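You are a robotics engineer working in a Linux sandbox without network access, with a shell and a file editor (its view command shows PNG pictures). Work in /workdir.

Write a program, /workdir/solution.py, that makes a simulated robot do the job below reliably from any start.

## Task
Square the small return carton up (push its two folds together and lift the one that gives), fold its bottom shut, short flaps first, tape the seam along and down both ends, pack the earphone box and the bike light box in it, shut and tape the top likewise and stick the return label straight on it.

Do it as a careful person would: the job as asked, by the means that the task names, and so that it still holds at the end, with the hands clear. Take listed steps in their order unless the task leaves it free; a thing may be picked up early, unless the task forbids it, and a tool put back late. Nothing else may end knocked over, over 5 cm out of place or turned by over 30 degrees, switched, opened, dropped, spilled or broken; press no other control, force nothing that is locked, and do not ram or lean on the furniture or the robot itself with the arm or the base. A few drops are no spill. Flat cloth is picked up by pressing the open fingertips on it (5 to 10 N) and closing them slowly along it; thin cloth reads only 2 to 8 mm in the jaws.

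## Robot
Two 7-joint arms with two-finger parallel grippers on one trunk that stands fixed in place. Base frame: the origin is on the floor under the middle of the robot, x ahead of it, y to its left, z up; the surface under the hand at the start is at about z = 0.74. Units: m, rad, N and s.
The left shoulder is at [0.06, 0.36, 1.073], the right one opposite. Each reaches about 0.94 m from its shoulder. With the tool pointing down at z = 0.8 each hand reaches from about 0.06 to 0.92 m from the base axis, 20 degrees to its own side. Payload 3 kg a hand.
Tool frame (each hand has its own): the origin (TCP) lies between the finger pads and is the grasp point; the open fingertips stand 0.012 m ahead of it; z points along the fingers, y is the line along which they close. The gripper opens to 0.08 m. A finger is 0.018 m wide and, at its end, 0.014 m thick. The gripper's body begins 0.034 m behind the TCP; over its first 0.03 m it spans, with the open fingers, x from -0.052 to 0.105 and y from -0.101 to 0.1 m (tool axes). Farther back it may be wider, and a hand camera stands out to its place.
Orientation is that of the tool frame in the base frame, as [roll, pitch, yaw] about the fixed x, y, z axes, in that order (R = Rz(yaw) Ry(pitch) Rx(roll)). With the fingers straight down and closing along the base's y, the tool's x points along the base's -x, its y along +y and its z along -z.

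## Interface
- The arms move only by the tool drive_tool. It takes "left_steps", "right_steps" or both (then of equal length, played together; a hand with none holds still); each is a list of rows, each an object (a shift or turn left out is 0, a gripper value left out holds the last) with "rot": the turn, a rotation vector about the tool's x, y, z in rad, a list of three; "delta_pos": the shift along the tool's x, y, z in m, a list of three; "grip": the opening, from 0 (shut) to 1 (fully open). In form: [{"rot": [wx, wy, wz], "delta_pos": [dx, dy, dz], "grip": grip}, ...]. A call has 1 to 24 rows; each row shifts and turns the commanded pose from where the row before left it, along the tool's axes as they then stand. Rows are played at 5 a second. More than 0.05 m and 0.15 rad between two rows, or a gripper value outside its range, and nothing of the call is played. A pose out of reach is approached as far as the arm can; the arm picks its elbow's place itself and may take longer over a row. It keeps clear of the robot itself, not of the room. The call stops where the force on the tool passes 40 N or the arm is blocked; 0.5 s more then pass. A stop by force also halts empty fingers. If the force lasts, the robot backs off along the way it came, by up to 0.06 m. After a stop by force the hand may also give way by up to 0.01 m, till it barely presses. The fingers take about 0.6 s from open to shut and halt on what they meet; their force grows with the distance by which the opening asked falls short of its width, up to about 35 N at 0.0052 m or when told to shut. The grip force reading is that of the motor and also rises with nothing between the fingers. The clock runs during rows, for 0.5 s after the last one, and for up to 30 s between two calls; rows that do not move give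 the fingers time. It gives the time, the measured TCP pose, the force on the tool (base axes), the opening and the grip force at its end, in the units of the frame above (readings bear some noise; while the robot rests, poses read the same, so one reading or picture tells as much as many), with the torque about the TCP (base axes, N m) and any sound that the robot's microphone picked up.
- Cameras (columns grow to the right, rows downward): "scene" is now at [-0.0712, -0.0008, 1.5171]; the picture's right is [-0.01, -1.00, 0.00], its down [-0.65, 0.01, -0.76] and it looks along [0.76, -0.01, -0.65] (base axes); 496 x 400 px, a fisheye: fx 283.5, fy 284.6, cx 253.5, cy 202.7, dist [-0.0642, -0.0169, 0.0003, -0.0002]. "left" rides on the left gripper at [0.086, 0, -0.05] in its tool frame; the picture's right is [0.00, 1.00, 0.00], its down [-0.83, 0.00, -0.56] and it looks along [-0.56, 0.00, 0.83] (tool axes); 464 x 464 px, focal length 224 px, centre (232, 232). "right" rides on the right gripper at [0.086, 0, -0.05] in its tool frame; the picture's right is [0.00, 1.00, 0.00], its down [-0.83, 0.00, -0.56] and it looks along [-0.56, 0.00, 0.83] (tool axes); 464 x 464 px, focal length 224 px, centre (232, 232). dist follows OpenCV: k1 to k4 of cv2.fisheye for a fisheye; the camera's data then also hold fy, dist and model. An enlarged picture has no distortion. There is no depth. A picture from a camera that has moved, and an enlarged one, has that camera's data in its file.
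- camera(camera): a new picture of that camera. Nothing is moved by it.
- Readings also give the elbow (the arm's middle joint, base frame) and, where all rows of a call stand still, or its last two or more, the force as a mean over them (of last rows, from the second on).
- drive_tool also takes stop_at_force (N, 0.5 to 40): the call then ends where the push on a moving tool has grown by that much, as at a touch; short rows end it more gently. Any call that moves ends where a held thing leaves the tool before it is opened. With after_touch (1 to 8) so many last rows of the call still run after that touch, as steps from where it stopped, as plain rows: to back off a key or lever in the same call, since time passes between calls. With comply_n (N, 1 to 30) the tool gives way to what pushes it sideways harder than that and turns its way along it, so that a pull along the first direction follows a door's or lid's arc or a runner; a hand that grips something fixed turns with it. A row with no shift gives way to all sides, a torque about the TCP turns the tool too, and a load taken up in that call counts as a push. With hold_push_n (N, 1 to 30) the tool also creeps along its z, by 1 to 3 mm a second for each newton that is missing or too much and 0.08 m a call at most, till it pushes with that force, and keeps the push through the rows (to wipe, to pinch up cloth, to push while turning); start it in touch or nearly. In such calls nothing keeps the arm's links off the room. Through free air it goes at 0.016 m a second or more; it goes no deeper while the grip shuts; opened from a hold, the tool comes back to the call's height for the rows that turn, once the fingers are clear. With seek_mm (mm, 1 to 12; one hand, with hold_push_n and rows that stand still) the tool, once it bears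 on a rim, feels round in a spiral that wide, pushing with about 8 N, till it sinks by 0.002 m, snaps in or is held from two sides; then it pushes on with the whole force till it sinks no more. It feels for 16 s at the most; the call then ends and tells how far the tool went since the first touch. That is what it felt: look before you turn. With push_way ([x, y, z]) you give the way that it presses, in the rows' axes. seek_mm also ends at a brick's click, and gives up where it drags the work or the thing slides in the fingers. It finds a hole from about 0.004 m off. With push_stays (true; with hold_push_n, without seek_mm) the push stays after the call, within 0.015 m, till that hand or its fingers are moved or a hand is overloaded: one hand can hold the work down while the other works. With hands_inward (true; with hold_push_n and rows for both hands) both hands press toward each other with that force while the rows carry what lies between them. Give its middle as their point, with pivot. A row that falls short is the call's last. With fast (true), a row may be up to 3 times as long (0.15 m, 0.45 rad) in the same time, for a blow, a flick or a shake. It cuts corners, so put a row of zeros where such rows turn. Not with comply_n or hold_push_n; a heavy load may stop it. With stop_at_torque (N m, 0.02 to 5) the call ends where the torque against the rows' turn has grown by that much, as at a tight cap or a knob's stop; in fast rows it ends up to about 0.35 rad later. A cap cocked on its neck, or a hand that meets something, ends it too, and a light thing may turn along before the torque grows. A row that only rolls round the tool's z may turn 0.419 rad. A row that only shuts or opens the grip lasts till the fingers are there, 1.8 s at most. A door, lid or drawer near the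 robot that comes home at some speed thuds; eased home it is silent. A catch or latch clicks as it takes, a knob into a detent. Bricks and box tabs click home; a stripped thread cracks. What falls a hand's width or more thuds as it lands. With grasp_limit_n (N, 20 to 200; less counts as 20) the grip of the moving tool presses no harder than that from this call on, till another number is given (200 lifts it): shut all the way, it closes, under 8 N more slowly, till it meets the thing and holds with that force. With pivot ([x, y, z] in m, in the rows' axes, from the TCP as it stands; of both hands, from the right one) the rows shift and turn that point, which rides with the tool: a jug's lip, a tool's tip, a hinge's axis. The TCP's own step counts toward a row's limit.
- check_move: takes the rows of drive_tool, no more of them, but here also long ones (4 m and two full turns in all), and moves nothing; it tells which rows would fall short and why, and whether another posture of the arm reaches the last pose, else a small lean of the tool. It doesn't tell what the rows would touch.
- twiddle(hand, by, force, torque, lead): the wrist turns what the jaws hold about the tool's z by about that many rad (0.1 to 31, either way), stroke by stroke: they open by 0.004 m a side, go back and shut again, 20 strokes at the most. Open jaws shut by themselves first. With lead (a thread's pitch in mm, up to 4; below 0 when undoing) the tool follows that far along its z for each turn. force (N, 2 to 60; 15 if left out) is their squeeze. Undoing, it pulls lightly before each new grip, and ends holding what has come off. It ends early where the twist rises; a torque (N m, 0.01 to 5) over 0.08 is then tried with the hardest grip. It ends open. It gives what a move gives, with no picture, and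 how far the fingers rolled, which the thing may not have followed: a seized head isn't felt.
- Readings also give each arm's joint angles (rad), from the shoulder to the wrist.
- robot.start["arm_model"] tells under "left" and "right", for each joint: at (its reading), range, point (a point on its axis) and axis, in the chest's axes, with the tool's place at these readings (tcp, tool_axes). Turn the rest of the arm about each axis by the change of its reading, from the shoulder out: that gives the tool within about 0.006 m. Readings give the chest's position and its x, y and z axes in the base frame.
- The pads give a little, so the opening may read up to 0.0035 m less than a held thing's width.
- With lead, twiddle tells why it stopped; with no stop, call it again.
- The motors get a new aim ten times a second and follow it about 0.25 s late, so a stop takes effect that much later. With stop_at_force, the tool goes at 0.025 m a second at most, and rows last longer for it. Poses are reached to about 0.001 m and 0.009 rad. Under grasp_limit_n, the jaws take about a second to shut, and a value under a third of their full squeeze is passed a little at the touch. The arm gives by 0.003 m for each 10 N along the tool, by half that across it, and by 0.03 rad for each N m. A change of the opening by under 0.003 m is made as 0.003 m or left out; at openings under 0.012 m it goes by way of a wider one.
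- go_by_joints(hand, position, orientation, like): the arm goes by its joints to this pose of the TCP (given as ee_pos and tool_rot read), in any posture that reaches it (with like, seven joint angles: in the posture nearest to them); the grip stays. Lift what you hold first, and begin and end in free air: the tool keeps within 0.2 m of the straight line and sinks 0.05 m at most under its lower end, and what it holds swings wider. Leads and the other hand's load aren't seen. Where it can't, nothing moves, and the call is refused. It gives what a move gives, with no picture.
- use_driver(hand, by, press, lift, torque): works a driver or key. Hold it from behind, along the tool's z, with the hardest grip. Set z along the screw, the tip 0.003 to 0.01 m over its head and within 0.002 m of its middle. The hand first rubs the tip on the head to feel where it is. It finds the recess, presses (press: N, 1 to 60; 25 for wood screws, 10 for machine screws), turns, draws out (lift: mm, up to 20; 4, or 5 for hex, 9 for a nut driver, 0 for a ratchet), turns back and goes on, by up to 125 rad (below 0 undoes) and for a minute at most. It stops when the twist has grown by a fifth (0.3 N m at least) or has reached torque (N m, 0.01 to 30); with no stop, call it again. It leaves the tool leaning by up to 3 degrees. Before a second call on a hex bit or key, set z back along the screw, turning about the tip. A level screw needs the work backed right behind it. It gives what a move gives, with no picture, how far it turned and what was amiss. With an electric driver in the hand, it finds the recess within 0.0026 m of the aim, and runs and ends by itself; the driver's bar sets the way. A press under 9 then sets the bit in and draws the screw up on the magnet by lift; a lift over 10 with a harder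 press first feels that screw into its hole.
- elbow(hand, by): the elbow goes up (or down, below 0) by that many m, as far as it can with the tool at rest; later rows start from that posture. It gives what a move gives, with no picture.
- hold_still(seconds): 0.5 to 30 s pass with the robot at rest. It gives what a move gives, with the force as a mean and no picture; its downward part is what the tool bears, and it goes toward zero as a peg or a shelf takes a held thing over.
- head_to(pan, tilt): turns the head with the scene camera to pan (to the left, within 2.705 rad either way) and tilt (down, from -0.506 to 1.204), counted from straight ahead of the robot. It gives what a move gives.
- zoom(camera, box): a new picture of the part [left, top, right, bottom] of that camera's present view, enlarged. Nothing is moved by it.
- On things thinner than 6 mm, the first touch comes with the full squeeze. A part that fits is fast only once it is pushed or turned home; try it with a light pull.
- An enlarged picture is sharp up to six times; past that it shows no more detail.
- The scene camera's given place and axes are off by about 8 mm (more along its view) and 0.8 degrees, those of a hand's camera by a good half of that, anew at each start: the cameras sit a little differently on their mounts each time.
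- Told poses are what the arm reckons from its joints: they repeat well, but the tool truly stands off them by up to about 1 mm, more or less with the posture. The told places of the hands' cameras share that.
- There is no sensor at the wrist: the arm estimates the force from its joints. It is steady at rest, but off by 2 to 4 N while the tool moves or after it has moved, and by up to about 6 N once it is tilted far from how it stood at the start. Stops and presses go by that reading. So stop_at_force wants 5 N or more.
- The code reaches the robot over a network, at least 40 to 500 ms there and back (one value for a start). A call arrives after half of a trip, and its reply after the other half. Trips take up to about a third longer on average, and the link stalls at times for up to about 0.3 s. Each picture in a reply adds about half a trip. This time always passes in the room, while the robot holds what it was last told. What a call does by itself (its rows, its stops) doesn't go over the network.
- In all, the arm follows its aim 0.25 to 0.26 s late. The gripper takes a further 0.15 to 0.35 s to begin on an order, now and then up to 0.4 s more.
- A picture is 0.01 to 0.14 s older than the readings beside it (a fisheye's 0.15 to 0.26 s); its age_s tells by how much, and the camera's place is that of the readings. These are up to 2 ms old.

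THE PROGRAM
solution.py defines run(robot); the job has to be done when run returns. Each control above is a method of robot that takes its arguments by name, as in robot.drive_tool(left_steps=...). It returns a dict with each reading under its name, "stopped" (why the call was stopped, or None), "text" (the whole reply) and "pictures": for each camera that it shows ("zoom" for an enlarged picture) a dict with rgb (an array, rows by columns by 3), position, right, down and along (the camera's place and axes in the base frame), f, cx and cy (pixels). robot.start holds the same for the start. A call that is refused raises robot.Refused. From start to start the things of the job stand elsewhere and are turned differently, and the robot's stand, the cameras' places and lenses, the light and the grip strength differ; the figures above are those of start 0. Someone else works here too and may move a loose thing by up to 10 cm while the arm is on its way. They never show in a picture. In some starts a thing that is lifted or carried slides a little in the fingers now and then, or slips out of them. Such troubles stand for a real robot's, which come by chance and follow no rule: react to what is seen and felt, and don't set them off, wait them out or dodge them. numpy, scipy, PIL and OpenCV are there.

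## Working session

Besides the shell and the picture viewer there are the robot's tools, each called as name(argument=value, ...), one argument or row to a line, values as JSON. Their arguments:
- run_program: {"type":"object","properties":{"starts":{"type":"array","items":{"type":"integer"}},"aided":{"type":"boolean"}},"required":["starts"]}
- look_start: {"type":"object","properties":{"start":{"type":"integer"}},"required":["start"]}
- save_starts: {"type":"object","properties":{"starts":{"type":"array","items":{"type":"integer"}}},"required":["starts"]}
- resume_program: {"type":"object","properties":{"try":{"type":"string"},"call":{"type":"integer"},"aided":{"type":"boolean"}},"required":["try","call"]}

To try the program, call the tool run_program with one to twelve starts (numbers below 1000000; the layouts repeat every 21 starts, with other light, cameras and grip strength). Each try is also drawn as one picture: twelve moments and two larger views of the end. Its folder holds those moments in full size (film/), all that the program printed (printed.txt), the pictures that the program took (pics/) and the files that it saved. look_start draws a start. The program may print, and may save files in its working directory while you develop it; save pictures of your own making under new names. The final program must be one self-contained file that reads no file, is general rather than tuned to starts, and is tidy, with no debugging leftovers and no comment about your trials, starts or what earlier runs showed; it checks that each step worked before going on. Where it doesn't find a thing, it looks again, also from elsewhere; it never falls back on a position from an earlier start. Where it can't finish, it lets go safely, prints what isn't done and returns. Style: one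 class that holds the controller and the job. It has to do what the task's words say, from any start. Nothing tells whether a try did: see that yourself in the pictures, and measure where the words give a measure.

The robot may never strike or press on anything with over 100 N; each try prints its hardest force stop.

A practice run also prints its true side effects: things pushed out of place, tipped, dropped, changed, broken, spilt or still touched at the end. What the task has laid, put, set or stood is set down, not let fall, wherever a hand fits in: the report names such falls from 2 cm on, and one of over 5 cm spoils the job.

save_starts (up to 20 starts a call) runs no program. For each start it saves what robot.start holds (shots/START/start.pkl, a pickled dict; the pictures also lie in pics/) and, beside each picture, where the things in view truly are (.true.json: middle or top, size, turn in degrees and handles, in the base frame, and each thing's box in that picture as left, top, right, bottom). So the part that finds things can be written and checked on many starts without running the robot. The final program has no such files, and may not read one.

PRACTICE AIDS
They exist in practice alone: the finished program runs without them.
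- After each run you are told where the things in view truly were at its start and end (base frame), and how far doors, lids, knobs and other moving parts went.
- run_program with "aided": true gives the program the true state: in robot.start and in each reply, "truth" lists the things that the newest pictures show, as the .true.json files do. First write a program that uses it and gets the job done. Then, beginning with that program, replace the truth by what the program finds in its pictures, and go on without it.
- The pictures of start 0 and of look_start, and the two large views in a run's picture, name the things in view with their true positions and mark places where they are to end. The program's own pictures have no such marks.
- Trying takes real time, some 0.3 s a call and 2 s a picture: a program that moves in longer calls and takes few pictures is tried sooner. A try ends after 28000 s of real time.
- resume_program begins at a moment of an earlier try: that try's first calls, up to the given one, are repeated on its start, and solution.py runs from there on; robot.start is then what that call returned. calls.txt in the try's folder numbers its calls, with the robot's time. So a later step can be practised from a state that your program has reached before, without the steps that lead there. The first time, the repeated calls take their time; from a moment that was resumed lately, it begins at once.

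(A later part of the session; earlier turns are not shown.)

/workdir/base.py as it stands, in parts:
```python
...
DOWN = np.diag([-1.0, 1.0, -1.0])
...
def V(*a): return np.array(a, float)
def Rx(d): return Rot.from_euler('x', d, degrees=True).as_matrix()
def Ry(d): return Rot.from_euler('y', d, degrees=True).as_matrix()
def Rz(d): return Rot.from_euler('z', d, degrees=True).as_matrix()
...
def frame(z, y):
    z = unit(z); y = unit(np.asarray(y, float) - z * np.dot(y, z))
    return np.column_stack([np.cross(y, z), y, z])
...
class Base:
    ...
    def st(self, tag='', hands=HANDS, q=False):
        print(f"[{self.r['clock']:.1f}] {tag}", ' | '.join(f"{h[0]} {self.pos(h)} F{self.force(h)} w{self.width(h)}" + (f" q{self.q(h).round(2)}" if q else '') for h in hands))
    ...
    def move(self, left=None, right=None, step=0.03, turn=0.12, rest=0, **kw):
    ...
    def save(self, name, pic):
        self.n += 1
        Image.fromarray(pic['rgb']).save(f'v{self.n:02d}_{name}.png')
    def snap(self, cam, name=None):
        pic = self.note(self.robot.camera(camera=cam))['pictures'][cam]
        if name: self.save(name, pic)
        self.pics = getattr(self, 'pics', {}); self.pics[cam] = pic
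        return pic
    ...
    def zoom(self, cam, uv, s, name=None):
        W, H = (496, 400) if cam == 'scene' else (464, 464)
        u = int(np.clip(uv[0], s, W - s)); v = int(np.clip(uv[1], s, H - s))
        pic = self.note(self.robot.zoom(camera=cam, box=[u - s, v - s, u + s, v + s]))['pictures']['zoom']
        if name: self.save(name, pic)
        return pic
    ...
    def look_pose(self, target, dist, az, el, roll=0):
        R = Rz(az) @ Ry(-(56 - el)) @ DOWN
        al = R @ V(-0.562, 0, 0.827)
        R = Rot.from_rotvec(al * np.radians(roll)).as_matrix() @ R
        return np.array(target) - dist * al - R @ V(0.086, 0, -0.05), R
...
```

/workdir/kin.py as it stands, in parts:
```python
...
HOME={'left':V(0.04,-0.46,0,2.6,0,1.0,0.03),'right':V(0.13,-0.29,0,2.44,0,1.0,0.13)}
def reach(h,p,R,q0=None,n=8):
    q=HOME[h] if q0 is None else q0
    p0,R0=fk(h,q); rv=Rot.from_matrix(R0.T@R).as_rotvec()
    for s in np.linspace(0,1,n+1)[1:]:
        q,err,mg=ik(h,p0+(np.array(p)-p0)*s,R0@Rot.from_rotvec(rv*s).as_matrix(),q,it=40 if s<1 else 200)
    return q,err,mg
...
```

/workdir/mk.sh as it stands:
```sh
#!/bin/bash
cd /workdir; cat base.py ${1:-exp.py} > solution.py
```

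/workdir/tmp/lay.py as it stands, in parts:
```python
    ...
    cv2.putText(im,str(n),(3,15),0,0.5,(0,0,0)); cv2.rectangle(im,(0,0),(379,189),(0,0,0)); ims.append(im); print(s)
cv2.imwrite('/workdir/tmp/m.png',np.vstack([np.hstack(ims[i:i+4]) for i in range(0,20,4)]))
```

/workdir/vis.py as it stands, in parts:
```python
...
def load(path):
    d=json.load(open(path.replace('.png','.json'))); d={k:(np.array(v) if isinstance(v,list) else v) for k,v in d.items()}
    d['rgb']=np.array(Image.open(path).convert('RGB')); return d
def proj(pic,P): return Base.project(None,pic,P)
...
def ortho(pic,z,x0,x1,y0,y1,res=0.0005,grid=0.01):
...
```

run_program(
  starts=[3,0,1,2],
  aided=true,
)

```text
start 3: the program ran to its end; ended at 66 s after 6 calls; force stops 0; side effects: none; picture: runs/039_start3/film.png
truly, at the start (base frame, m): earphone box middle [0.612, 0.407, 0.757], turned 27.0 degrees; small return carton inside top [0.653, 0.105, 0.818], turned -90.0 degrees; bike light box middle [0.892, 0.083, 0.76], turned -93.0 degrees; return label middle [0.738, -0.425, 0.815], turned -90.0 degrees; red tape gun middle [0.719, -0.262, 0.769], turned 0.0 degrees; small return carton back bottom flap middle [0.609, -0.045, 0.751], turned to 0.0 degrees (shut 90.0, open 0.0); small return carton back wall middle [0.695, -0.045, 0.751], turned to 178.0 degrees (shut 90.0, open 0.0); small return carton left bottom flap middle [0.613, 0.14, 0.748], turned to 0.0 degrees (shut 90.0, open 0.0); small return carton back top flap middle [0.781, -0.045, 0.751], turned to 0.0 degrees (shut 90.0, open 0.0); small return carton front bottom flap middle [0.609, 0.105, 0.742], turned to 0.0 degrees (shut 90.0, open 0.0); label feeder middle [0.771, -0.425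, 0.777], turned -90.0 degrees; small return carton left wall middle [0.695, 0.14, 0.748], turned to 2.0 degrees (shut 90.0, open 0.0); small return carton left top flap middle [0.777, 0.14, 0.748], turned to 0.0 degrees (shut 90.0, open 0.0); small return carton front top flap middle [0.781, 0.105, 0.742], turned to 0.0 degrees (shut 90.0, open 0.0)
truly, at the end (base frame, m): earphone box middle [0.612, 0.407, 0.757], turned 27.0 degrees; small return carton inside top [0.653, 0.105, 0.818], turned -90.0 degrees; bike light box middle [0.892, 0.083, 0.76], turned -93.0 degrees; return label middle [0.738, -0.425, 0.815], turned -90.0 degrees; small return carton back bottom flap middle [0.609, -0.045, 0.751], turned to 0.0 degrees (shut 90.0, open 0.0); small return carton back wall middle [0.695, -0.045, 0.751], turned to 178.0 degrees (shut 90.0, open 0.0); small return carton right bottom flap middle [0.613, -0.08, 0.744], turned to -0.0 degrees (shut 90.0, open 0.0); small return carton right wall middle [0.695, -0.08, 0.744], turned to 2.0 degrees (shut 90.0, open 0.0); small return carton front bottom flap middle [0.609, 0.105, 0.742], turned to 0.0 degrees (shut 90.0, open 0.0); small return carton left bottom flap middle [0.613, 0.14, 0.748], turned to 0.0 degrees (shut 90.0, open 0.0); small return carton left wall middle [0.695, 0.14, 0.748], turned to 2.0 degrees (shut 90.0, open 0.0); small return carton back top flap middle [0.781, -0.045, 0.751], turned to 0.0 degrees (shut 90.0, open 0.0); small return carton front top flap middle [0.781, 0.105, 0.742], turned to 0.0 degrees (shut 90.0, open 0.0); small return carton left top flap middle [0.777, 0.14, 0.748], turned to 0.0 degrees (shut 90.0, open 0.0); red tape gun middle [0.719, -0.262, 0.769],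 turned 0.0 degrees; label feeder middle [0.771, -0.425, 0.777], turned -90.0 degrees
truly, parts that move: small return carton back bottom flap turns from 90 (shut) to 0 (open) degrees: 0 at the start, 0 to 0 on the way, 0 at the end; small return carton back wall turns from 90 (shut) to 0 (open) degrees: 178 at the start, 178 to 178 on the way, 178 at the end; small return carton left bottom flap turns from 90 (shut) to 0 (open) degrees: 0 at the start, 0 to 0 on the way, 0 at the end; small return carton back top flap turns from 90 (shut) to 0 (open) degrees: 0 at the start, 0 to 0 on the way, 0 at the end; small return carton front bottom flap turns from 90 (shut) to 0 (open) degrees: 0 at the start, 0 to 0 on the way, 0 at the end; small return carton left wall turns from 90 (shut) to 0 (open) degrees: 2 at the start, 2 to 2 on the way, 2 at the end; small return carton left top flap turns from 90 (shut) to 0 (open) degrees: 0 at the start, 0 to 0 on the way, 0 at the end; small return carton front top flap turns from 90 (shut) to 0 (open) degrees: 0 at the start, 0 to 0 on the way, 0 at the end
t0 1798953972.9410977
[-0.  1.  0.]
[3.4]  l [ 0.6197 -0.0005  0.9987] F[-0.9  0.8 -0.3] w0.08 q[ 0.32  0.44  0.29  1.67 -0.14  1.05 -0.91] | r [ 0.4996 -0.4005  1.1004] F[1.  0.6 0.2] w0.08 q[ 0.03 -0.35 -0.11  2.36 -0.04  1.12 -0.06]
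t1 1798954034.890183

start 0: the program ran to its end; ended at 68 s after 6 calls; force stops 0; side effects: none; picture: runs/039_start0/film.png
truly, at the start (base frame, m): small return carton middle [0.683, 0.001, 0.742], turned -75.0 degrees; earphone box middle [0.651, 0.232, 0.757], turned 72.0 degrees; small return carton inside top [0.643, -0.01, 0.818], turned -75.0 degrees; bike light box middle [0.826, 0.199, 0.76], turned 5.0 degrees; return label middle [0.702, -0.516, 0.815], turned -107.0 degrees; small return carton back bottom flap middle [0.638, -0.166, 0.751], turned to 0.0 degrees (shut 90.0, open 0.0); small return carton left bottom flap middle [0.595, 0.014, 0.748], turned to 0.0 degrees (shut 90.0, open 0.0); small return carton left wall middle [0.674, 0.035, 0.748], turned to 2.0 degrees (shut 90.0, open 0.0); small return carton back wall middle [0.721, -0.144, 0.751], turned to 178.0 degrees (shut 90.0, open 0.0); red tape gun middle [0.729, -0.347, 0.769], turned -7.0 degrees; small return carton front bottom flap middle [0.6, -0.021, 0.742], turned to 0.0 degrees (shut 90.0, open 0.0); small return carton left top flap middle [0.754, 0.056, 0.748], turned to 0.0 degrees (shut 90.0, open 0.0); small return carton front top flap middle [0.767, 0.023, 0.742], turned to 0.0 degrees (shut 90.0, open 0.0); small return carton back top flap middle [0.805, -0.122, 0.751], turned to 0.0 degrees (shut 90.0, open 0.0)
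truly, at the end (base frame, m): small return carton middle [0.683, 0.001, 0.742], turned -75.0 degrees; earphone box middle [0.651, 0.232, 0.757], turned 72.0 degrees; small return carton inside top [0.643, -0.01, 0.818], turned -75.0 degrees; bike light box middle [0.826, 0.199, 0.76], turned 5.0 degrees; return label middle [0.702, -0.516, 0.815], turned -107.0 degrees; small return carton left bottom flap middle [0.595, 0.014, 0.748], turned to 0.0 degrees (shut 90.0, open 0.0); small return carton front bottom flap middle [0.6, -0.021, 0.742], turned to 0.0 degrees (shut 90.0, open 0.0); small return carton left wall middle [0.674, 0.035, 0.748], turned to 2.0 degrees (shut 90.0, open 0.0); small return carton left top flap middle [0.754, 0.056, 0.748], turned to 0.0 degrees (shut 90.0, open 0.0); small return carton front top flap middle [0.767, 0.023, 0.742], turned to 0.0 degrees (shut 90.0, open 0.0); small return carton back bottom flap middle [0.638, -0.166, 0.751], turned to 0.0 degrees (shut 90.0, open 0.0); small return carton back wall middle [0.721, -0.144, 0.751], turned to 178.0 degrees (shut 90.0, open 0.0); small return carton back top flap middle [0.805, -0.122, 0.751], turned to 0.0 degrees (shut 90.0, open 0.0); label feeder middle [0.733, -0.526, 0.777], turned -107.0 degrees; red tape gun middle [0.729, -0.347, 0.769], turned -7.0 degrees
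truly, parts that move: small return carton back bottom flap turns from 90 (shut) to 0 (open) degrees: 0 at the start, 0 to 0 on the way, 0 at the end; small return carton left bottom flap turns from 90 (shut) to 0 (open) degrees: 0 at the start, 0 to 0 on the way, 0 at the end; small return carton left wall turns from 90 (shut) to 0 (open) degrees: 2 at the start, 2 to 2 on the way, 2 at the end; small return carton back wall turns from 90 (shut) to 0 (open) degrees: 178 at the start, 178 to 178 on the way, 178 at the end; small return carton front bottom flap turns from 90 (shut) to 0 (open) degrees: 0 at the start, 0 to 0 on the way, 0 at the end; small return carton left top flap turns from 90 (shut) to 0 (open) degrees: 0 at the start, 0 to 0 on the way, 0 at the end; small return carton front top flap turns from 90 (shut) to 0 (open) degrees: 0 at the start, 0 to 0 on the way, 0 at the end; small return carton back top flap turns from 90 (shut) to 0 (open) degrees: 0 at the start, 0 to 0 on the way, 0 at the end
t0 1798953972.999041
[-0.  1.  0.]
[3.8]  l [0.6195 0.0005 1.0001] F[-0.1 -0.1 -1.4] w0.08 q[ 0.31  0.43  0.3   1.68 -0.14  1.05 -0.91] | r [ 0.5005 -0.4002  1.1001] F[-1.3  0.  -0.5] w0.08 q[-0.02 -0.34 -0.07  2.36 -0.03  1.13 -0.07]
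t1 1798954036.038201

start 1: the program ran to its end; ended at 67 s after 6 calls; force stops 0; side effects: none; picture: runs/039_start1/film.png
truly, at the start (base frame, m): small return carton middle [0.658, 0.227, 0.742], turned -62.0 degrees; earphone box middle [0.612, 0.441, 0.757], turned 65.0 degrees; small return carton inside top [0.621, 0.207, 0.818], turned -62.0 degrees; bike light box middle [0.643, 0.555, 0.76], turned -48.0 degrees; return label middle [0.635, -0.325, 0.815], turned -113.0 degrees; small return carton back bottom flap middle [0.653, 0.055, 0.751], turned to 0.0 degrees (shut 90.0, open 0.0); small return carton left bottom flap middle [0.569, 0.219, 0.748], turned to 0.0 degrees (shut 90.0, open 0.0); small return carton left wall middle [0.642, 0.258, 0.748], turned to 2.0 degrees (shut 90.0, open 0.0); small return carton front bottom flap middle [0.582, 0.187, 0.742], turned to 0.0 degrees (shut 90.0, open 0.0); small return carton back wall middle [0.729, 0.095, 0.751], turned to 178.0 degrees (shut 90.0, open 0.0); small return carton left top flap middle [0.714, 0.297, 0.748], turned to 0.0 degrees (shut 90.0, open 0.0); small return carton back top flap middle [0.805, 0.136, 0.751], turned to 0.0 degrees (shut 90.0, open 0.0); small return carton front top flap middle [0.734, 0.268, 0.742], turned to 0.0 degrees (shut 90.0, open 0.0)
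truly, at the end (base frame, m): small return carton middle [0.658, 0.227, 0.742], turned -62.0 degrees; earphone box middle [0.612, 0.441, 0.757], turned 65.0 degrees; small return carton inside top [0.621, 0.207, 0.818], turned -62.0 degrees; bike light box middle [0.643, 0.555, 0.76], turned -48.0 degrees; return label middle [0.635, -0.325, 0.815], turned -113.0 degrees; small return carton back bottom flap middle [0.653, 0.055, 0.751], turned to 0.0 degrees (shut 90.0, open 0.0); small return carton right bottom flap middle [0.673, 0.025, 0.744], turned to -0.0 degrees (shut 90.0, open 0.0); small return carton back wall middle [0.729, 0.095, 0.751], turned to 178.0 degrees (shut 90.0, open 0.0); small return carton front bottom flap middle [0.582, 0.187, 0.742], turned to 0.0 degrees (shut 90.0, open 0.0); small return carton left bottom flap middle [0.569, 0.219, 0.748], turned to 0.0 degrees (shut 90.0, open 0.0); small return carton back top flap middle [0.805, 0.136, 0.751], turned to 0.0 degrees (shut 90.0, open 0.0); red tape gun middle [0.799, -0.153, 0.769], turned -10.0 degrees; small return carton left wall middle [0.642, 0.258, 0.748], turned to 2.0 degrees (shut 90.0, open 0.0); label feeder middle [0.665, -0.338, 0.777], turned -113.0 degrees; small return carton front top flap middle [0.734, 0.268, 0.742], turned to 0.0 degrees (shut 90.0, open 0.0); small return carton left top flap middle [0.714, 0.297, 0.748], turned to 0.0 degrees (shut 90.0, open 0.0)
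truly, parts that move: small return carton back bottom flap turns from 90 (shut) to 0 (open) degrees: 0 at the start, 0 to 0 on the way, 0 at the end; small return carton left bottom flap turns from 90 (shut) to 0 (open) degrees: 0 at the start, 0 to 0 on the way, 0 at the end; small return carton left wall turns from 90 (shut) to 0 (open) degrees: 2 at the start, 2 to 2 on the way, 2 at the end; small return carton front bottom flap turns from 90 (shut) to 0 (open) degrees: 0 at the start, 0 to 0 on the way, 0 at the end; small return carton back wall turns from 90 (shut) to 0 (open) degrees: 178 at the start, 178 to 178 on the way, 178 at the end; small return carton left top flap turns from 90 (shut) to 0 (open) degrees: 0 at the start, 0 to 0 on the way, 0 at the end; small return carton back top flap turns from 90 (shut) to 0 (open) degrees: 0 at the start, 0 to 0 on the way, 0 at the end; small return carton front top flap turns from 90 (shut) to 0 (open) degrees: 0 at the start, 0 to 0 on the way, 0 at the end
t0 1798953972.8244708
[-0.  1.  0.]
[3.9]  l [0.6203 0.0002 0.9992] F[-1.2  0.9  0.6] w0.08 q[ 0.29  0.44  0.32  1.66 -0.16  1.06 -0.9 ] | r [ 0.4995 -0.4     1.0996] F[-0.1  0.2 -1.3] w0.08 q[ 0.23 -0.36 -0.29  2.36 -0.11  1.13 -0.  ]
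t1 1798954036.5162377

start 2: the program ran to its end; ended at 67 s after 6 calls; force stops 0; side effects: none; picture: runs/039_start2/film.png
truly, at the start (base frame, m): small return carton middle [0.673, 0.07, 0.742], turned -75.0 degrees; earphone box middle [0.629, 0.406, 0.757], turned -59.0 degrees; small return carton inside top [0.632, 0.059, 0.818], turned -75.0 degrees; bike light box middle [0.731, 0.257, 0.76], turned -91.0 degrees; return label middle [0.729, -0.461, 0.815], turned -100.0 degrees; small return carton left wall middle [0.664, 0.104, 0.748], turned to 2.0 degrees (shut 90.0, open 0.0); small return carton back bottom flap middle [0.628, -0.097, 0.751], turned to 0.0 degrees (shut 90.0, open 0.0); small return carton left top flap middle [0.744, 0.125, 0.748], turned to 0.0 degrees (shut 90.0, open 0.0); small return carton left bottom flap middle [0.584, 0.082, 0.748], turned to 0.0 degrees (shut 90.0, open 0.0); small return carton front top flap middle [0.756, 0.092, 0.742], turned to 0.0 degrees (shut 90.0, open 0.0); small return carton front bottom flap middle [0.59, 0.047, 0.742], turned to 0.0 degrees (shut 90.0, open 0.0); small return carton back wall middle [0.712, -0.075, 0.751], turned to 178.0 degrees (shut 90.0, open 0.0); red tape gun middle [0.705, -0.257, 0.769], turned 11.0 degrees; small return carton back top flap middle [0.795, -0.053, 0.751], turned to 0.0 degrees (shut 90.0, open 0.0)
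truly, at the end (base frame, m): small return carton middle [0.673, 0.07, 0.742], turned -75.0 degrees; earphone box middle [0.629, 0.406, 0.757], turned -59.0 degrees; small return carton inside top [0.632, 0.059, 0.818], turned -75.0 degrees; bike light box middle [0.731, 0.257, 0.76], turned -91.0 degrees; return label middle [0.729, -0.461, 0.815], turned -100.0 degrees; small return carton front bottom flap middle [0.59, 0.047, 0.742], turned to 0.0 degrees (shut 90.0, open 0.0); small return carton left bottom flap middle [0.584, 0.082, 0.748], turned to 0.0 degrees (shut 90.0, open 0.0); small return carton back bottom flap middle [0.628, -0.097, 0.751], turned to 0.0 degrees (shut 90.0, open 0.0); small return carton back wall middle [0.712, -0.075, 0.751], turned to 178.0 degrees (shut 90.0, open 0.0); small return carton left wall middle [0.664, 0.104, 0.748], turned to 2.0 degrees (shut 90.0, open 0.0); small return carton right bottom flap middle [0.641, -0.13, 0.744], turned to -0.0 degrees (shut 90.0, open 0.0); small return carton front top flap middle [0.756, 0.092, 0.742], turned to 0.0 degrees (shut 90.0, open 0.0); small return carton left top flap middle [0.744, 0.125, 0.748], turned to 0.0 degrees (shut 90.0, open 0.0); small return carton back top flap middle [0.795, -0.053, 0.751], turned to 0.0 degrees (shut 90.0, open 0.0); red tape gun middle [0.705, -0.257, 0.769], turned 11.0 degrees; label feeder middle [0.761, -0.467, 0.777], turned -100.0 degrees
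truly, parts that move: small return carton left wall turns from 90 (shut) to 0 (open) degrees: 2 at the start, 2 to 2 on the way, 2 at the end; small return carton back bottom flap turns from 90 (shut) to 0 (open) degrees: 0 at the start, 0 to 0 on the way, 0 at the end; small return carton left top flap turns from 90 (shut) to 0 (open) degrees: 0 at the start, 0 to 0 on the way, 0 at the end; small return carton left bottom flap turns from 90 (shut) to 0 (open) degrees: 0 at the start, 0 to 0 on the way, 0 at the end; small return carton front top flap turns from 90 (shut) to 0 (open) degrees: 0 at the start, 0 to 0 on the way, 0 at the end; small return carton front bottom flap turns from 90 (shut) to 0 (open) degrees: 0 at the start, 0 to 0 on the way, 0 at the end; small return carton back wall turns from 90 (shut) to 0 (open) degrees: 178 at the start, 178 to 178 on the way, 178 at the end; small return carton back top flap turns from 90 (shut) to 0 (open) degrees: 0 at the start, 0 to 0 on the way, 0 at the end
t0 1798953972.8224118
[-0.  1.  0.]
[3.5]  l [0.6203 0.0006 1.0013] F[-0.5 -0.4  0.8] w0.0801 q[ 0.3   0.44  0.32  1.67 -0.16  1.06 -0.9 ] | r [ 0.4999 -0.399   1.0995] F[-1.8  0.6 -0.2] w0.0801 q[ 0.15 -0.35 -0.22  2.36 -0.08  1.13 -0.02]
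t1 1798954037.7937305
```

```bash
cd /workdir; grep -h "^t[01]" runs/039*/printed.txt runs/04[0-2]*/printed.txt; ls runs | tail -5
```

```text
t0 1798953972.999041
t1 1798954036.038201
t0 1798953972.8244708
t1 1798954036.5162377
t0 1798953972.8224118
t1 1798954037.7937305
t0 1798953972.9410977
t1 1798954034.890183
038_start3
039_start0
039_start1
039_start2
039_start3grep: runs/04[0-2]*/printed.txt: No such file or directory
```

View /workdir/runs/039_start3/v01_hand.png

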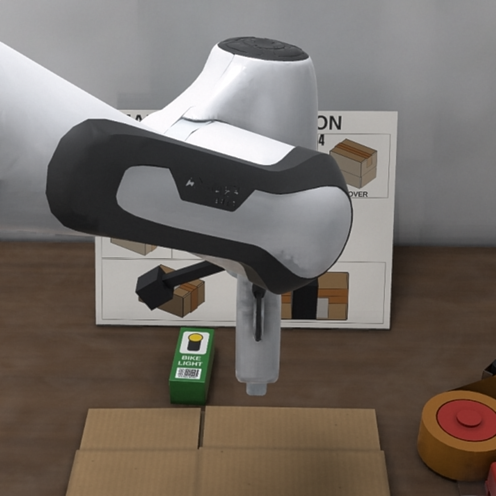

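```bash
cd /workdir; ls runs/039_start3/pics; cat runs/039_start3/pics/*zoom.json
```

```text
000_left.json
000_left.png
000_right.json
000_right.png
000_scene.json
000_scene.png
002_scene.json
002_scene.png
003_zoom.json
003_zoom.png
{"position": [-0.0698, 0.003, 1.5201], "right": [0.0318, -0.9995, 0.0], "down": [-0.621, -0.0197, -0.7836], "along": [0.7832, 0.0249, -0.6213], "f": 923.5, "cx": 216.0, "cy": 367.0, "age_s": 0.189}
```

```bash
cd /workdir; cat > exp.py <<'E'
def run(robot):
    b=Base(robot)
    p,R=b.look_pose(V(0.6,0.2,1.03),0.42,90,5)
    b.move(left=(V(0.6,0.2,0.93),DOWN,0.08),right=(p,R))
    b.st(q=True); b.snap('right','side'); b.zoom('right',(232,232),110,'z')
E
./mk.sh
```

```text
(no output)
```

run_program(
  starts=[3],
  aided=true,
)

```text
start 3: the program ran to its end; ended at 4 s after 3 calls; force stops 0; side effects: none; picture: runs/040_start3/film.png
truly, at the start (base frame, m): earphone box middle [0.612, 0.407, 0.757], turned 27.0 degrees; small return carton inside top [0.653, 0.105, 0.818], turned -90.0 degrees; bike light box middle [0.892, 0.083, 0.76], turned -93.0 degrees; return label middle [0.738, -0.425, 0.815], turned -90.0 degrees; red tape gun middle [0.719, -0.262, 0.769], turned 0.0 degrees; small return carton back bottom flap middle [0.609, -0.045, 0.751], turned to 0.0 degrees (shut 90.0, open 0.0); small return carton back wall middle [0.695, -0.045, 0.751], turned to 178.0 degrees (shut 90.0, open 0.0); small return carton left bottom flap middle [0.613, 0.14, 0.748], turned to 0.0 degrees (shut 90.0, open 0.0); small return carton back top flap middle [0.781, -0.045, 0.751], turned to 0.0 degrees (shut 90.0, open 0.0); small return carton front bottom flap middle [0.609, 0.105, 0.742],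 turned to 0.0 degrees (shut 90.0, open 0.0); label feeder middle [0.771, -0.425, 0.777], turned -90.0 degrees; small return carton left wall middle [0.695, 0.14, 0.748], turned to 2.0 degrees (shut 90.0, open 0.0); small return carton left top flap middle [0.777, 0.14, 0.748], turned to 0.0 degrees (shut 90.0, open 0.0); small return carton front top flap middle [0.781, 0.105, 0.742], turned to 0.0 degrees (shut 90.0, open 0.0)
truly, at the end (base frame, m): earphone box middle [0.612, 0.407, 0.757], turned 27.0 degrees; small return carton inside top [0.653, 0.105, 0.818], turned -90.0 degrees; bike light box middle [0.892, 0.083, 0.76], turned -93.0 degrees; return label middle [0.738, -0.425, 0.815], turned -90.0 degrees; small return carton left bottom flap middle [0.613, 0.14, 0.748], turned to 0.0 degrees (shut 90.0, open 0.0); small return carton front bottom flap middle [0.609, 0.105, 0.742], turned to 0.0 degrees (shut 90.0, open 0.0); small return carton left wall middle [0.695, 0.14, 0.748], turned to 2.0 degrees (shut 90.0, open 0.0); small return carton left top flap middle [0.777, 0.14, 0.748], turned to 0.0 degrees (shut 90.0, open 0.0); small return carton front top flap middle [0.781, 0.105, 0.742], turned to 0.0 degrees (shut 90.0, open 0.0); small return carton back bottom flap middle [0.609, -0.045, 0.751], turned to 0.0 degrees (shut 90.0, open 0.0); small return carton back wall middle [0.695, -0.045, 0.751], turned to 178.0 degrees (shut 90.0, open 0.0); small return carton back top flap middle [0.781, -0.045, 0.751], turned to 0.0 degrees (shut 90.0, open 0.0); red tape gun middle [0.719, -0.262, 0.769], turned 0.0 degrees
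truly, parts that move: small return carton back bottom flap turns from 90 (shut) to 0 (open) degrees: 0 at the start, 0 to 0 on the way, 0 at the end; small return carton back wall turns from 90 (shut) to 0 (open) degrees: 178 at the start, 178 to 178 on the way, 178 at the end; small return carton left bottom flap turns from 90 (shut) to 0 (open) degrees: 0 at the start, 0 to 0 on the way, 0 at the end; small return carton back top flap turns from 90 (shut) to 0 (open) degrees: 0 at the start, 0 to 0 on the way, 0 at the end; small return carton front bottom flap turns from 90 (shut) to 0 (open) degrees: 0 at the start, 0 to 0 on the way, 0 at the end; small return carton left wall turns from 90 (shut) to 0 (open) degrees: 2 at the start, 2 to 2 on the way, 2 at the end; small return carton left top flap turns from 90 (shut) to 0 (open) degrees: 0 at the start, 0 to 0 on the way, 0 at the end; small return carton front top flap turns from 90 (shut) to 0 (open) degrees: 0 at the start, 0 to 0 on the way, 0 at the end
[3.8]  l [0.599  0.1989 0.9301] F[-0.1  0.7 -0.3] w0.08 q[ 0.14  0.23  0.16  2.16 -0.05  0.75  0.33] | r [ 0.6    -0.1258  1.1008] F[ 0.   0.1 -3.4] w0.08 q[ 0.15  0.04  0.05  2.08  1.03  1.09 -1.92]
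```

```bash
cd /workdir; python3 - <<'E'
from vis import *
import glob
f=sorted(glob.glob('runs/040_start3/pics/*zoom.png'))[-1]; pic=load(f)
xs=np.arange(0.45,0.75,0.0004); zs=np.arange(1.22,0.9,-0.0004)
P=np.stack(np.broadcast_arrays(xs[None,:],0.2,zs[:,None]),-1).astype(float)
uv=proj(pic,P).astype(np.float32)-0.5
im=cv2.remap(pic['rgb'],uv[...,0],uv[...,1],cv2.INTER_CUBIC)
for x in np.arange(-0.14,0.15,0.02):
    c=int((0.6-x-0.45)/0.0004); cv2.line(im,(c,0),(c,im.shape[0]),(0,255,255),1); cv2.putText(im,'%.2f'%x,(c,10),0,0.35,(255,255,0),1)
for z in np.arange(0,0.29,0.02):
    r=int((1.22-0.93-z)/0.0004); cv2.line(im,(0,r),(im.shape[1],r),(0,255,255),1); cv2.putText(im,'%.2f'%-z,(0,r),0,0.35,(255,255,0),1)
Image.fromarray(im).save('tmp/m.png')
E
```

```text
(no output)
```

View /workdir/tmp/m.png

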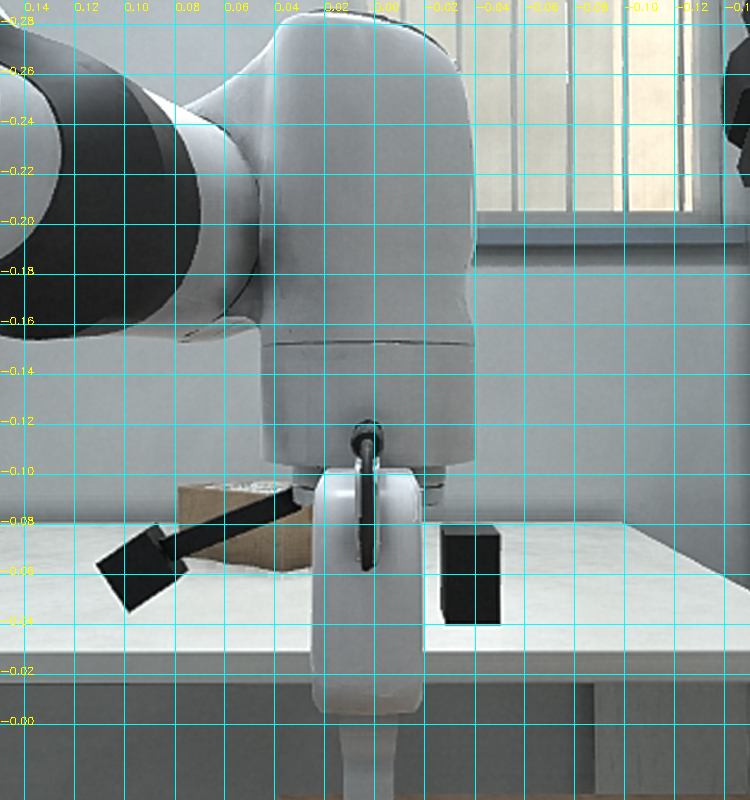

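```bash
cd /workdir
cat > tmp/k4.py <<'E'
import sys; sys.path.insert(0,'/workdir')
from kin import *
ROLLER=V(-0.191,-0.0345,-0.002)
def gunR(lam): return Ry(-lam)@np.column_stack([V(0,0,1),V(1,0,0),V(0,1,0)])
def chain(h,poses,q):
    worst=(0,9)
    for p,R in poses:
        q,e,m=reach(h,p,R,q,n=4); worst=(max(worst[0],e),min(worst[1],m))
    return '%4.1f/%.2f'%(worst[0]*1000,worst[1]),q
for xc,yc in ((0.655,0.0),(0.655,0.08),(0.655,0.12),(0.63,0.08)):
  for psi in (-10,-18,-27,-36):
    C=Rz(psi); c=V(xc,yc,0)
    W=lambda p,R:(c+C@np.asarray(p,float),C@R)
    out=[]
    for zh in (0.912,0.84):
        for s in (0,15):
            R=Rx(s)@frame([0,0,-1],[-1,0,0])
            out.append('SF%d '%s+chain('right',[W(V(0.137,0,zh+z),R) for z in (0.10,0.047,0)],HOME['right'])[0])
        gp=lambda x,z,lam: W(V(x,0,zh+z)-gunR(lam)@ROLLER,gunR(lam))
        out.append('tape '+chain('right',[(V(0.64,-0.29,1.12),DOWN),gp(0.0,0.1,0),gp(0.15,0.04,-5),gp(0.135,-0.06,-25),gp(0.11,0.01,-15),gp(0,0.01,10),gp(-0.11,0.01,45),gp(-0.12,-0.06,66),gp(-0.12,-0.06,36)],HOME['right'])[0])
        fl=lambda a,x:W(V(x,-0.075,zh)+Rx(-a)@V(0,-0.0017,0.052),Rx(-a)@frame([1,0,0],[0,-1,0]))
        out.append('roll '+chain('right',[fl(-25,-0.17),fl(-25,-0.098),fl(65,-0.098),fl(65,-0.17)],V(1.15,.33,-.3,2.33,-1.88,1.31,-.43))[0])
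    print(xc,yc,psi,' | '.join(out))
E
python3 tmp/k4.py; cat tmp/k2.py | head -40
```

```text
0.655 0.0 -10 SF0 10.2/0.31 | SF15  0.0/0.77 | tape 15.8/0.00 | roll  0.0/0.47 | SF0  0.2/0.39 | SF15  0.0/0.66 | tape 1957.8/0.00 | roll  0.0/0.55
0.655 0.0 -18 SF0  0.2/0.45 | SF15  0.0/0.85 | tape  0.0/0.24 | roll  0.0/0.60 | SF0  0.0/0.59 | SF15  0.0/0.74 | tape  0.0/0.28 | roll  0.0/0.67
0.655 0.0 -27 SF0  0.0/0.78 | SF15  0.0/0.93 | tape  0.1/0.00 | roll  0.0/0.78 | SF0  0.0/0.69 | SF15  0.0/0.81 | tape  0.1/0.05 | roll  0.0/0.85
0.655 0.0 -36 SF0  0.0/0.88 | SF15  0.0/1.00 | tape 45.4/0.00 | roll  0.0/0.95 | SF0  0.0/0.77 | SF15  0.0/0.88 | tape 20.1/0.00 | roll  0.0/0.85
0.655 0.08 -10 SF0 43.9/0.15 | SF15 13.0/0.18 | tape 49.4/0.00 | roll  0.0/0.68 | SF0 34.7/0.22 | SF15  2.5/0.33 | tape 39.6/0.00 | roll  0.0/0.75
0.655 0.08 -18 SF0 32.4/0.21 | SF15  0.0/0.63 | tape  0.1/0.13 | roll  0.0/0.83 | SF0 21.7/0.28 | SF15  0.0/0.56 | tape 1796.7/0.00 | roll  0.0/0.90
0.655 0.08 -27 SF0 16.4/0.29 | SF15  0.0/0.79 | tape  0.1/0.00 | roll  0.0/0.98 | SF0  7.1/0.27 | SF15  0.0/0.68 | tape  0.2/0.00 | roll  0.0/0.82
0.655 0.08 -36 SF0  0.2/0.43 | SF15  0.0/0.89 | tape 84.2/0.00 | roll  0.0/0.82 | SF0  0.0/0.59 | SF15  0.0/0.77 | tape 38.7/0.00 | roll  0.0/0.67
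0.655 0.12 -10 SF0 62.2/0.55 | SF15 28.2/0.28 | tape 57.7/0.00 | roll  0.0/0.79 | SF0 51.7/0.13 | SF15 20.3/0.29 | tape 50.4/0.00 | roll  0.0/0.86
0.655 0.12 -18 SF0 48.0/0.12 | SF15 13.8/0.15 | tape  9.0/0.00 | roll  0.0/0.95 | SF0 41.2/0.20 | SF15  3.4/0.31 | tape 17.7/0.00 | roll  0.0/0.84
0.655 0.12 -27 SF0 35.0/0.21 | SF15  0.0/0.69 | tape 14.5/0.00 | roll  0.0/0.89 | SF0 24.3/0.28 | SF15  0.0/0.58 | tape  0.2/0.00 | roll  0.0/0.73
0.655 0.12 -36 SF0 16.8/0.28 | SF15  0.0/0.81 | tape 101.5/0.00 | roll  0.0/0.70 | SF0  7.5/0.27 | SF15  0.0/0.69 | tape 43.8/0.00 | roll  0.0/0.53
0.63 0.08 -10 SF0 24.0/0.26 | SF15  0.0/0.70 | tape  9.0/0.33 | roll  0.0/0.64 | SF0 13.4/0.28 | SF15  0.0/0.59 | tape 16.9/0.10 | roll  0.0/0.71
0.63 0.08 -18 SF0 11.5/0.29 | SF15  0.0/0.80 | tape  0.1/0.08 | roll  0.0/0.79 | SF0  1.5/0.36 | SF15  0.0/0.69 | tape  0.1/0.14 | roll  0.0/0.86
0.63 0.08 -27 SF0  0.0/0.57 | SF15  0.0/0.89 | tape 14.7/0.00 | roll  0.0/0.98 | SF0  0.0/0.62 | SF15  0.0/0.77 | tape  0.2/0.00 | roll  0.0/0.85
0.63 0.08 -36 SF0  0.0/0.82 | SF15  0.0/0.97 | tape 100.0/0.00 | roll  0.0/0.85 | SF0  0.0/0.72 | SF15  0.0/0.85 | tape 42.2/0.00 | roll  0.0/0.69
import sys; sys.path.insert(0,'/workdir')
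from kin import *
def clamp(s,c,yaw,th,zc,gap,e=None):
    if e is None: e=np.interp(th,[0,90,180],[45,0,-30])
    er=np.radians(e)
    R=frame([0,-s*np.cos(er),-np.sin(er)],[s,0,0])
    p=V(0,s*(0.0785+gap+0.012*np.cos(er)+0.009*abs(np.sin(er))),0.012*np.sin(er)+0.009*np.sign(e)*(1-np.cos(er)))
    F=Rz(yaw)@Ry(th)
    return V(c[0],c[1],zc)+F@p,F@R
for c,yaw in [((0.665,-0.02),-18),((0.665,0.06),-18),((0.665,0.06),-5)]:
  for h,s in (('left',1),('right',-1)):
    q=HOME[h]; print(h,c,yaw)
    for th,z in [(0,0.95),(0,0.844),(0,0.92),(30,.92),(60,.92),(90,.92),(120,.92),(150,.92),(180,.92),(180,.811)]:
        q,err,mg=reach(h,*clamp(s,c,yaw,th,z,0),q,n=8 if th==0 else 3); print(th,z,q.round(2),round(err,4),round(mg,2))
```

```bash
cd /workdir; python3 - <<'E'
from vis import *
ims=[]
for s in range(20):
    pic=load(f'shots/{s}/pics/000_scene.png')
    im=ortho(pic,0.74,0.45,1.15,-0.75,0.75,res=0.004,grid=0)
    for y in (-0.6,-0.5,0,0.5,0.6): 
        c=int((0.75-y)/0.004); cv2.line(im,(c,im.shape[0]-30),(c,im.shape[0]),(0,255,255),1)
    for x in (0.5,0.55,0.95):
        r=int((1.15-x)/0.004); cv2.line(im,(0,r),(30,r),(0,255,255),1)
    cv2.putText(im,str(s),(3,14),0,0.5,(255,255,0),1); ims.append(im)
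Image.fromarray(np.vstack([np.hstack(ims[i:i+4]) for i in range(0,20,4)])).save('tmp/m.png')
E
```

```text
(no output)
```

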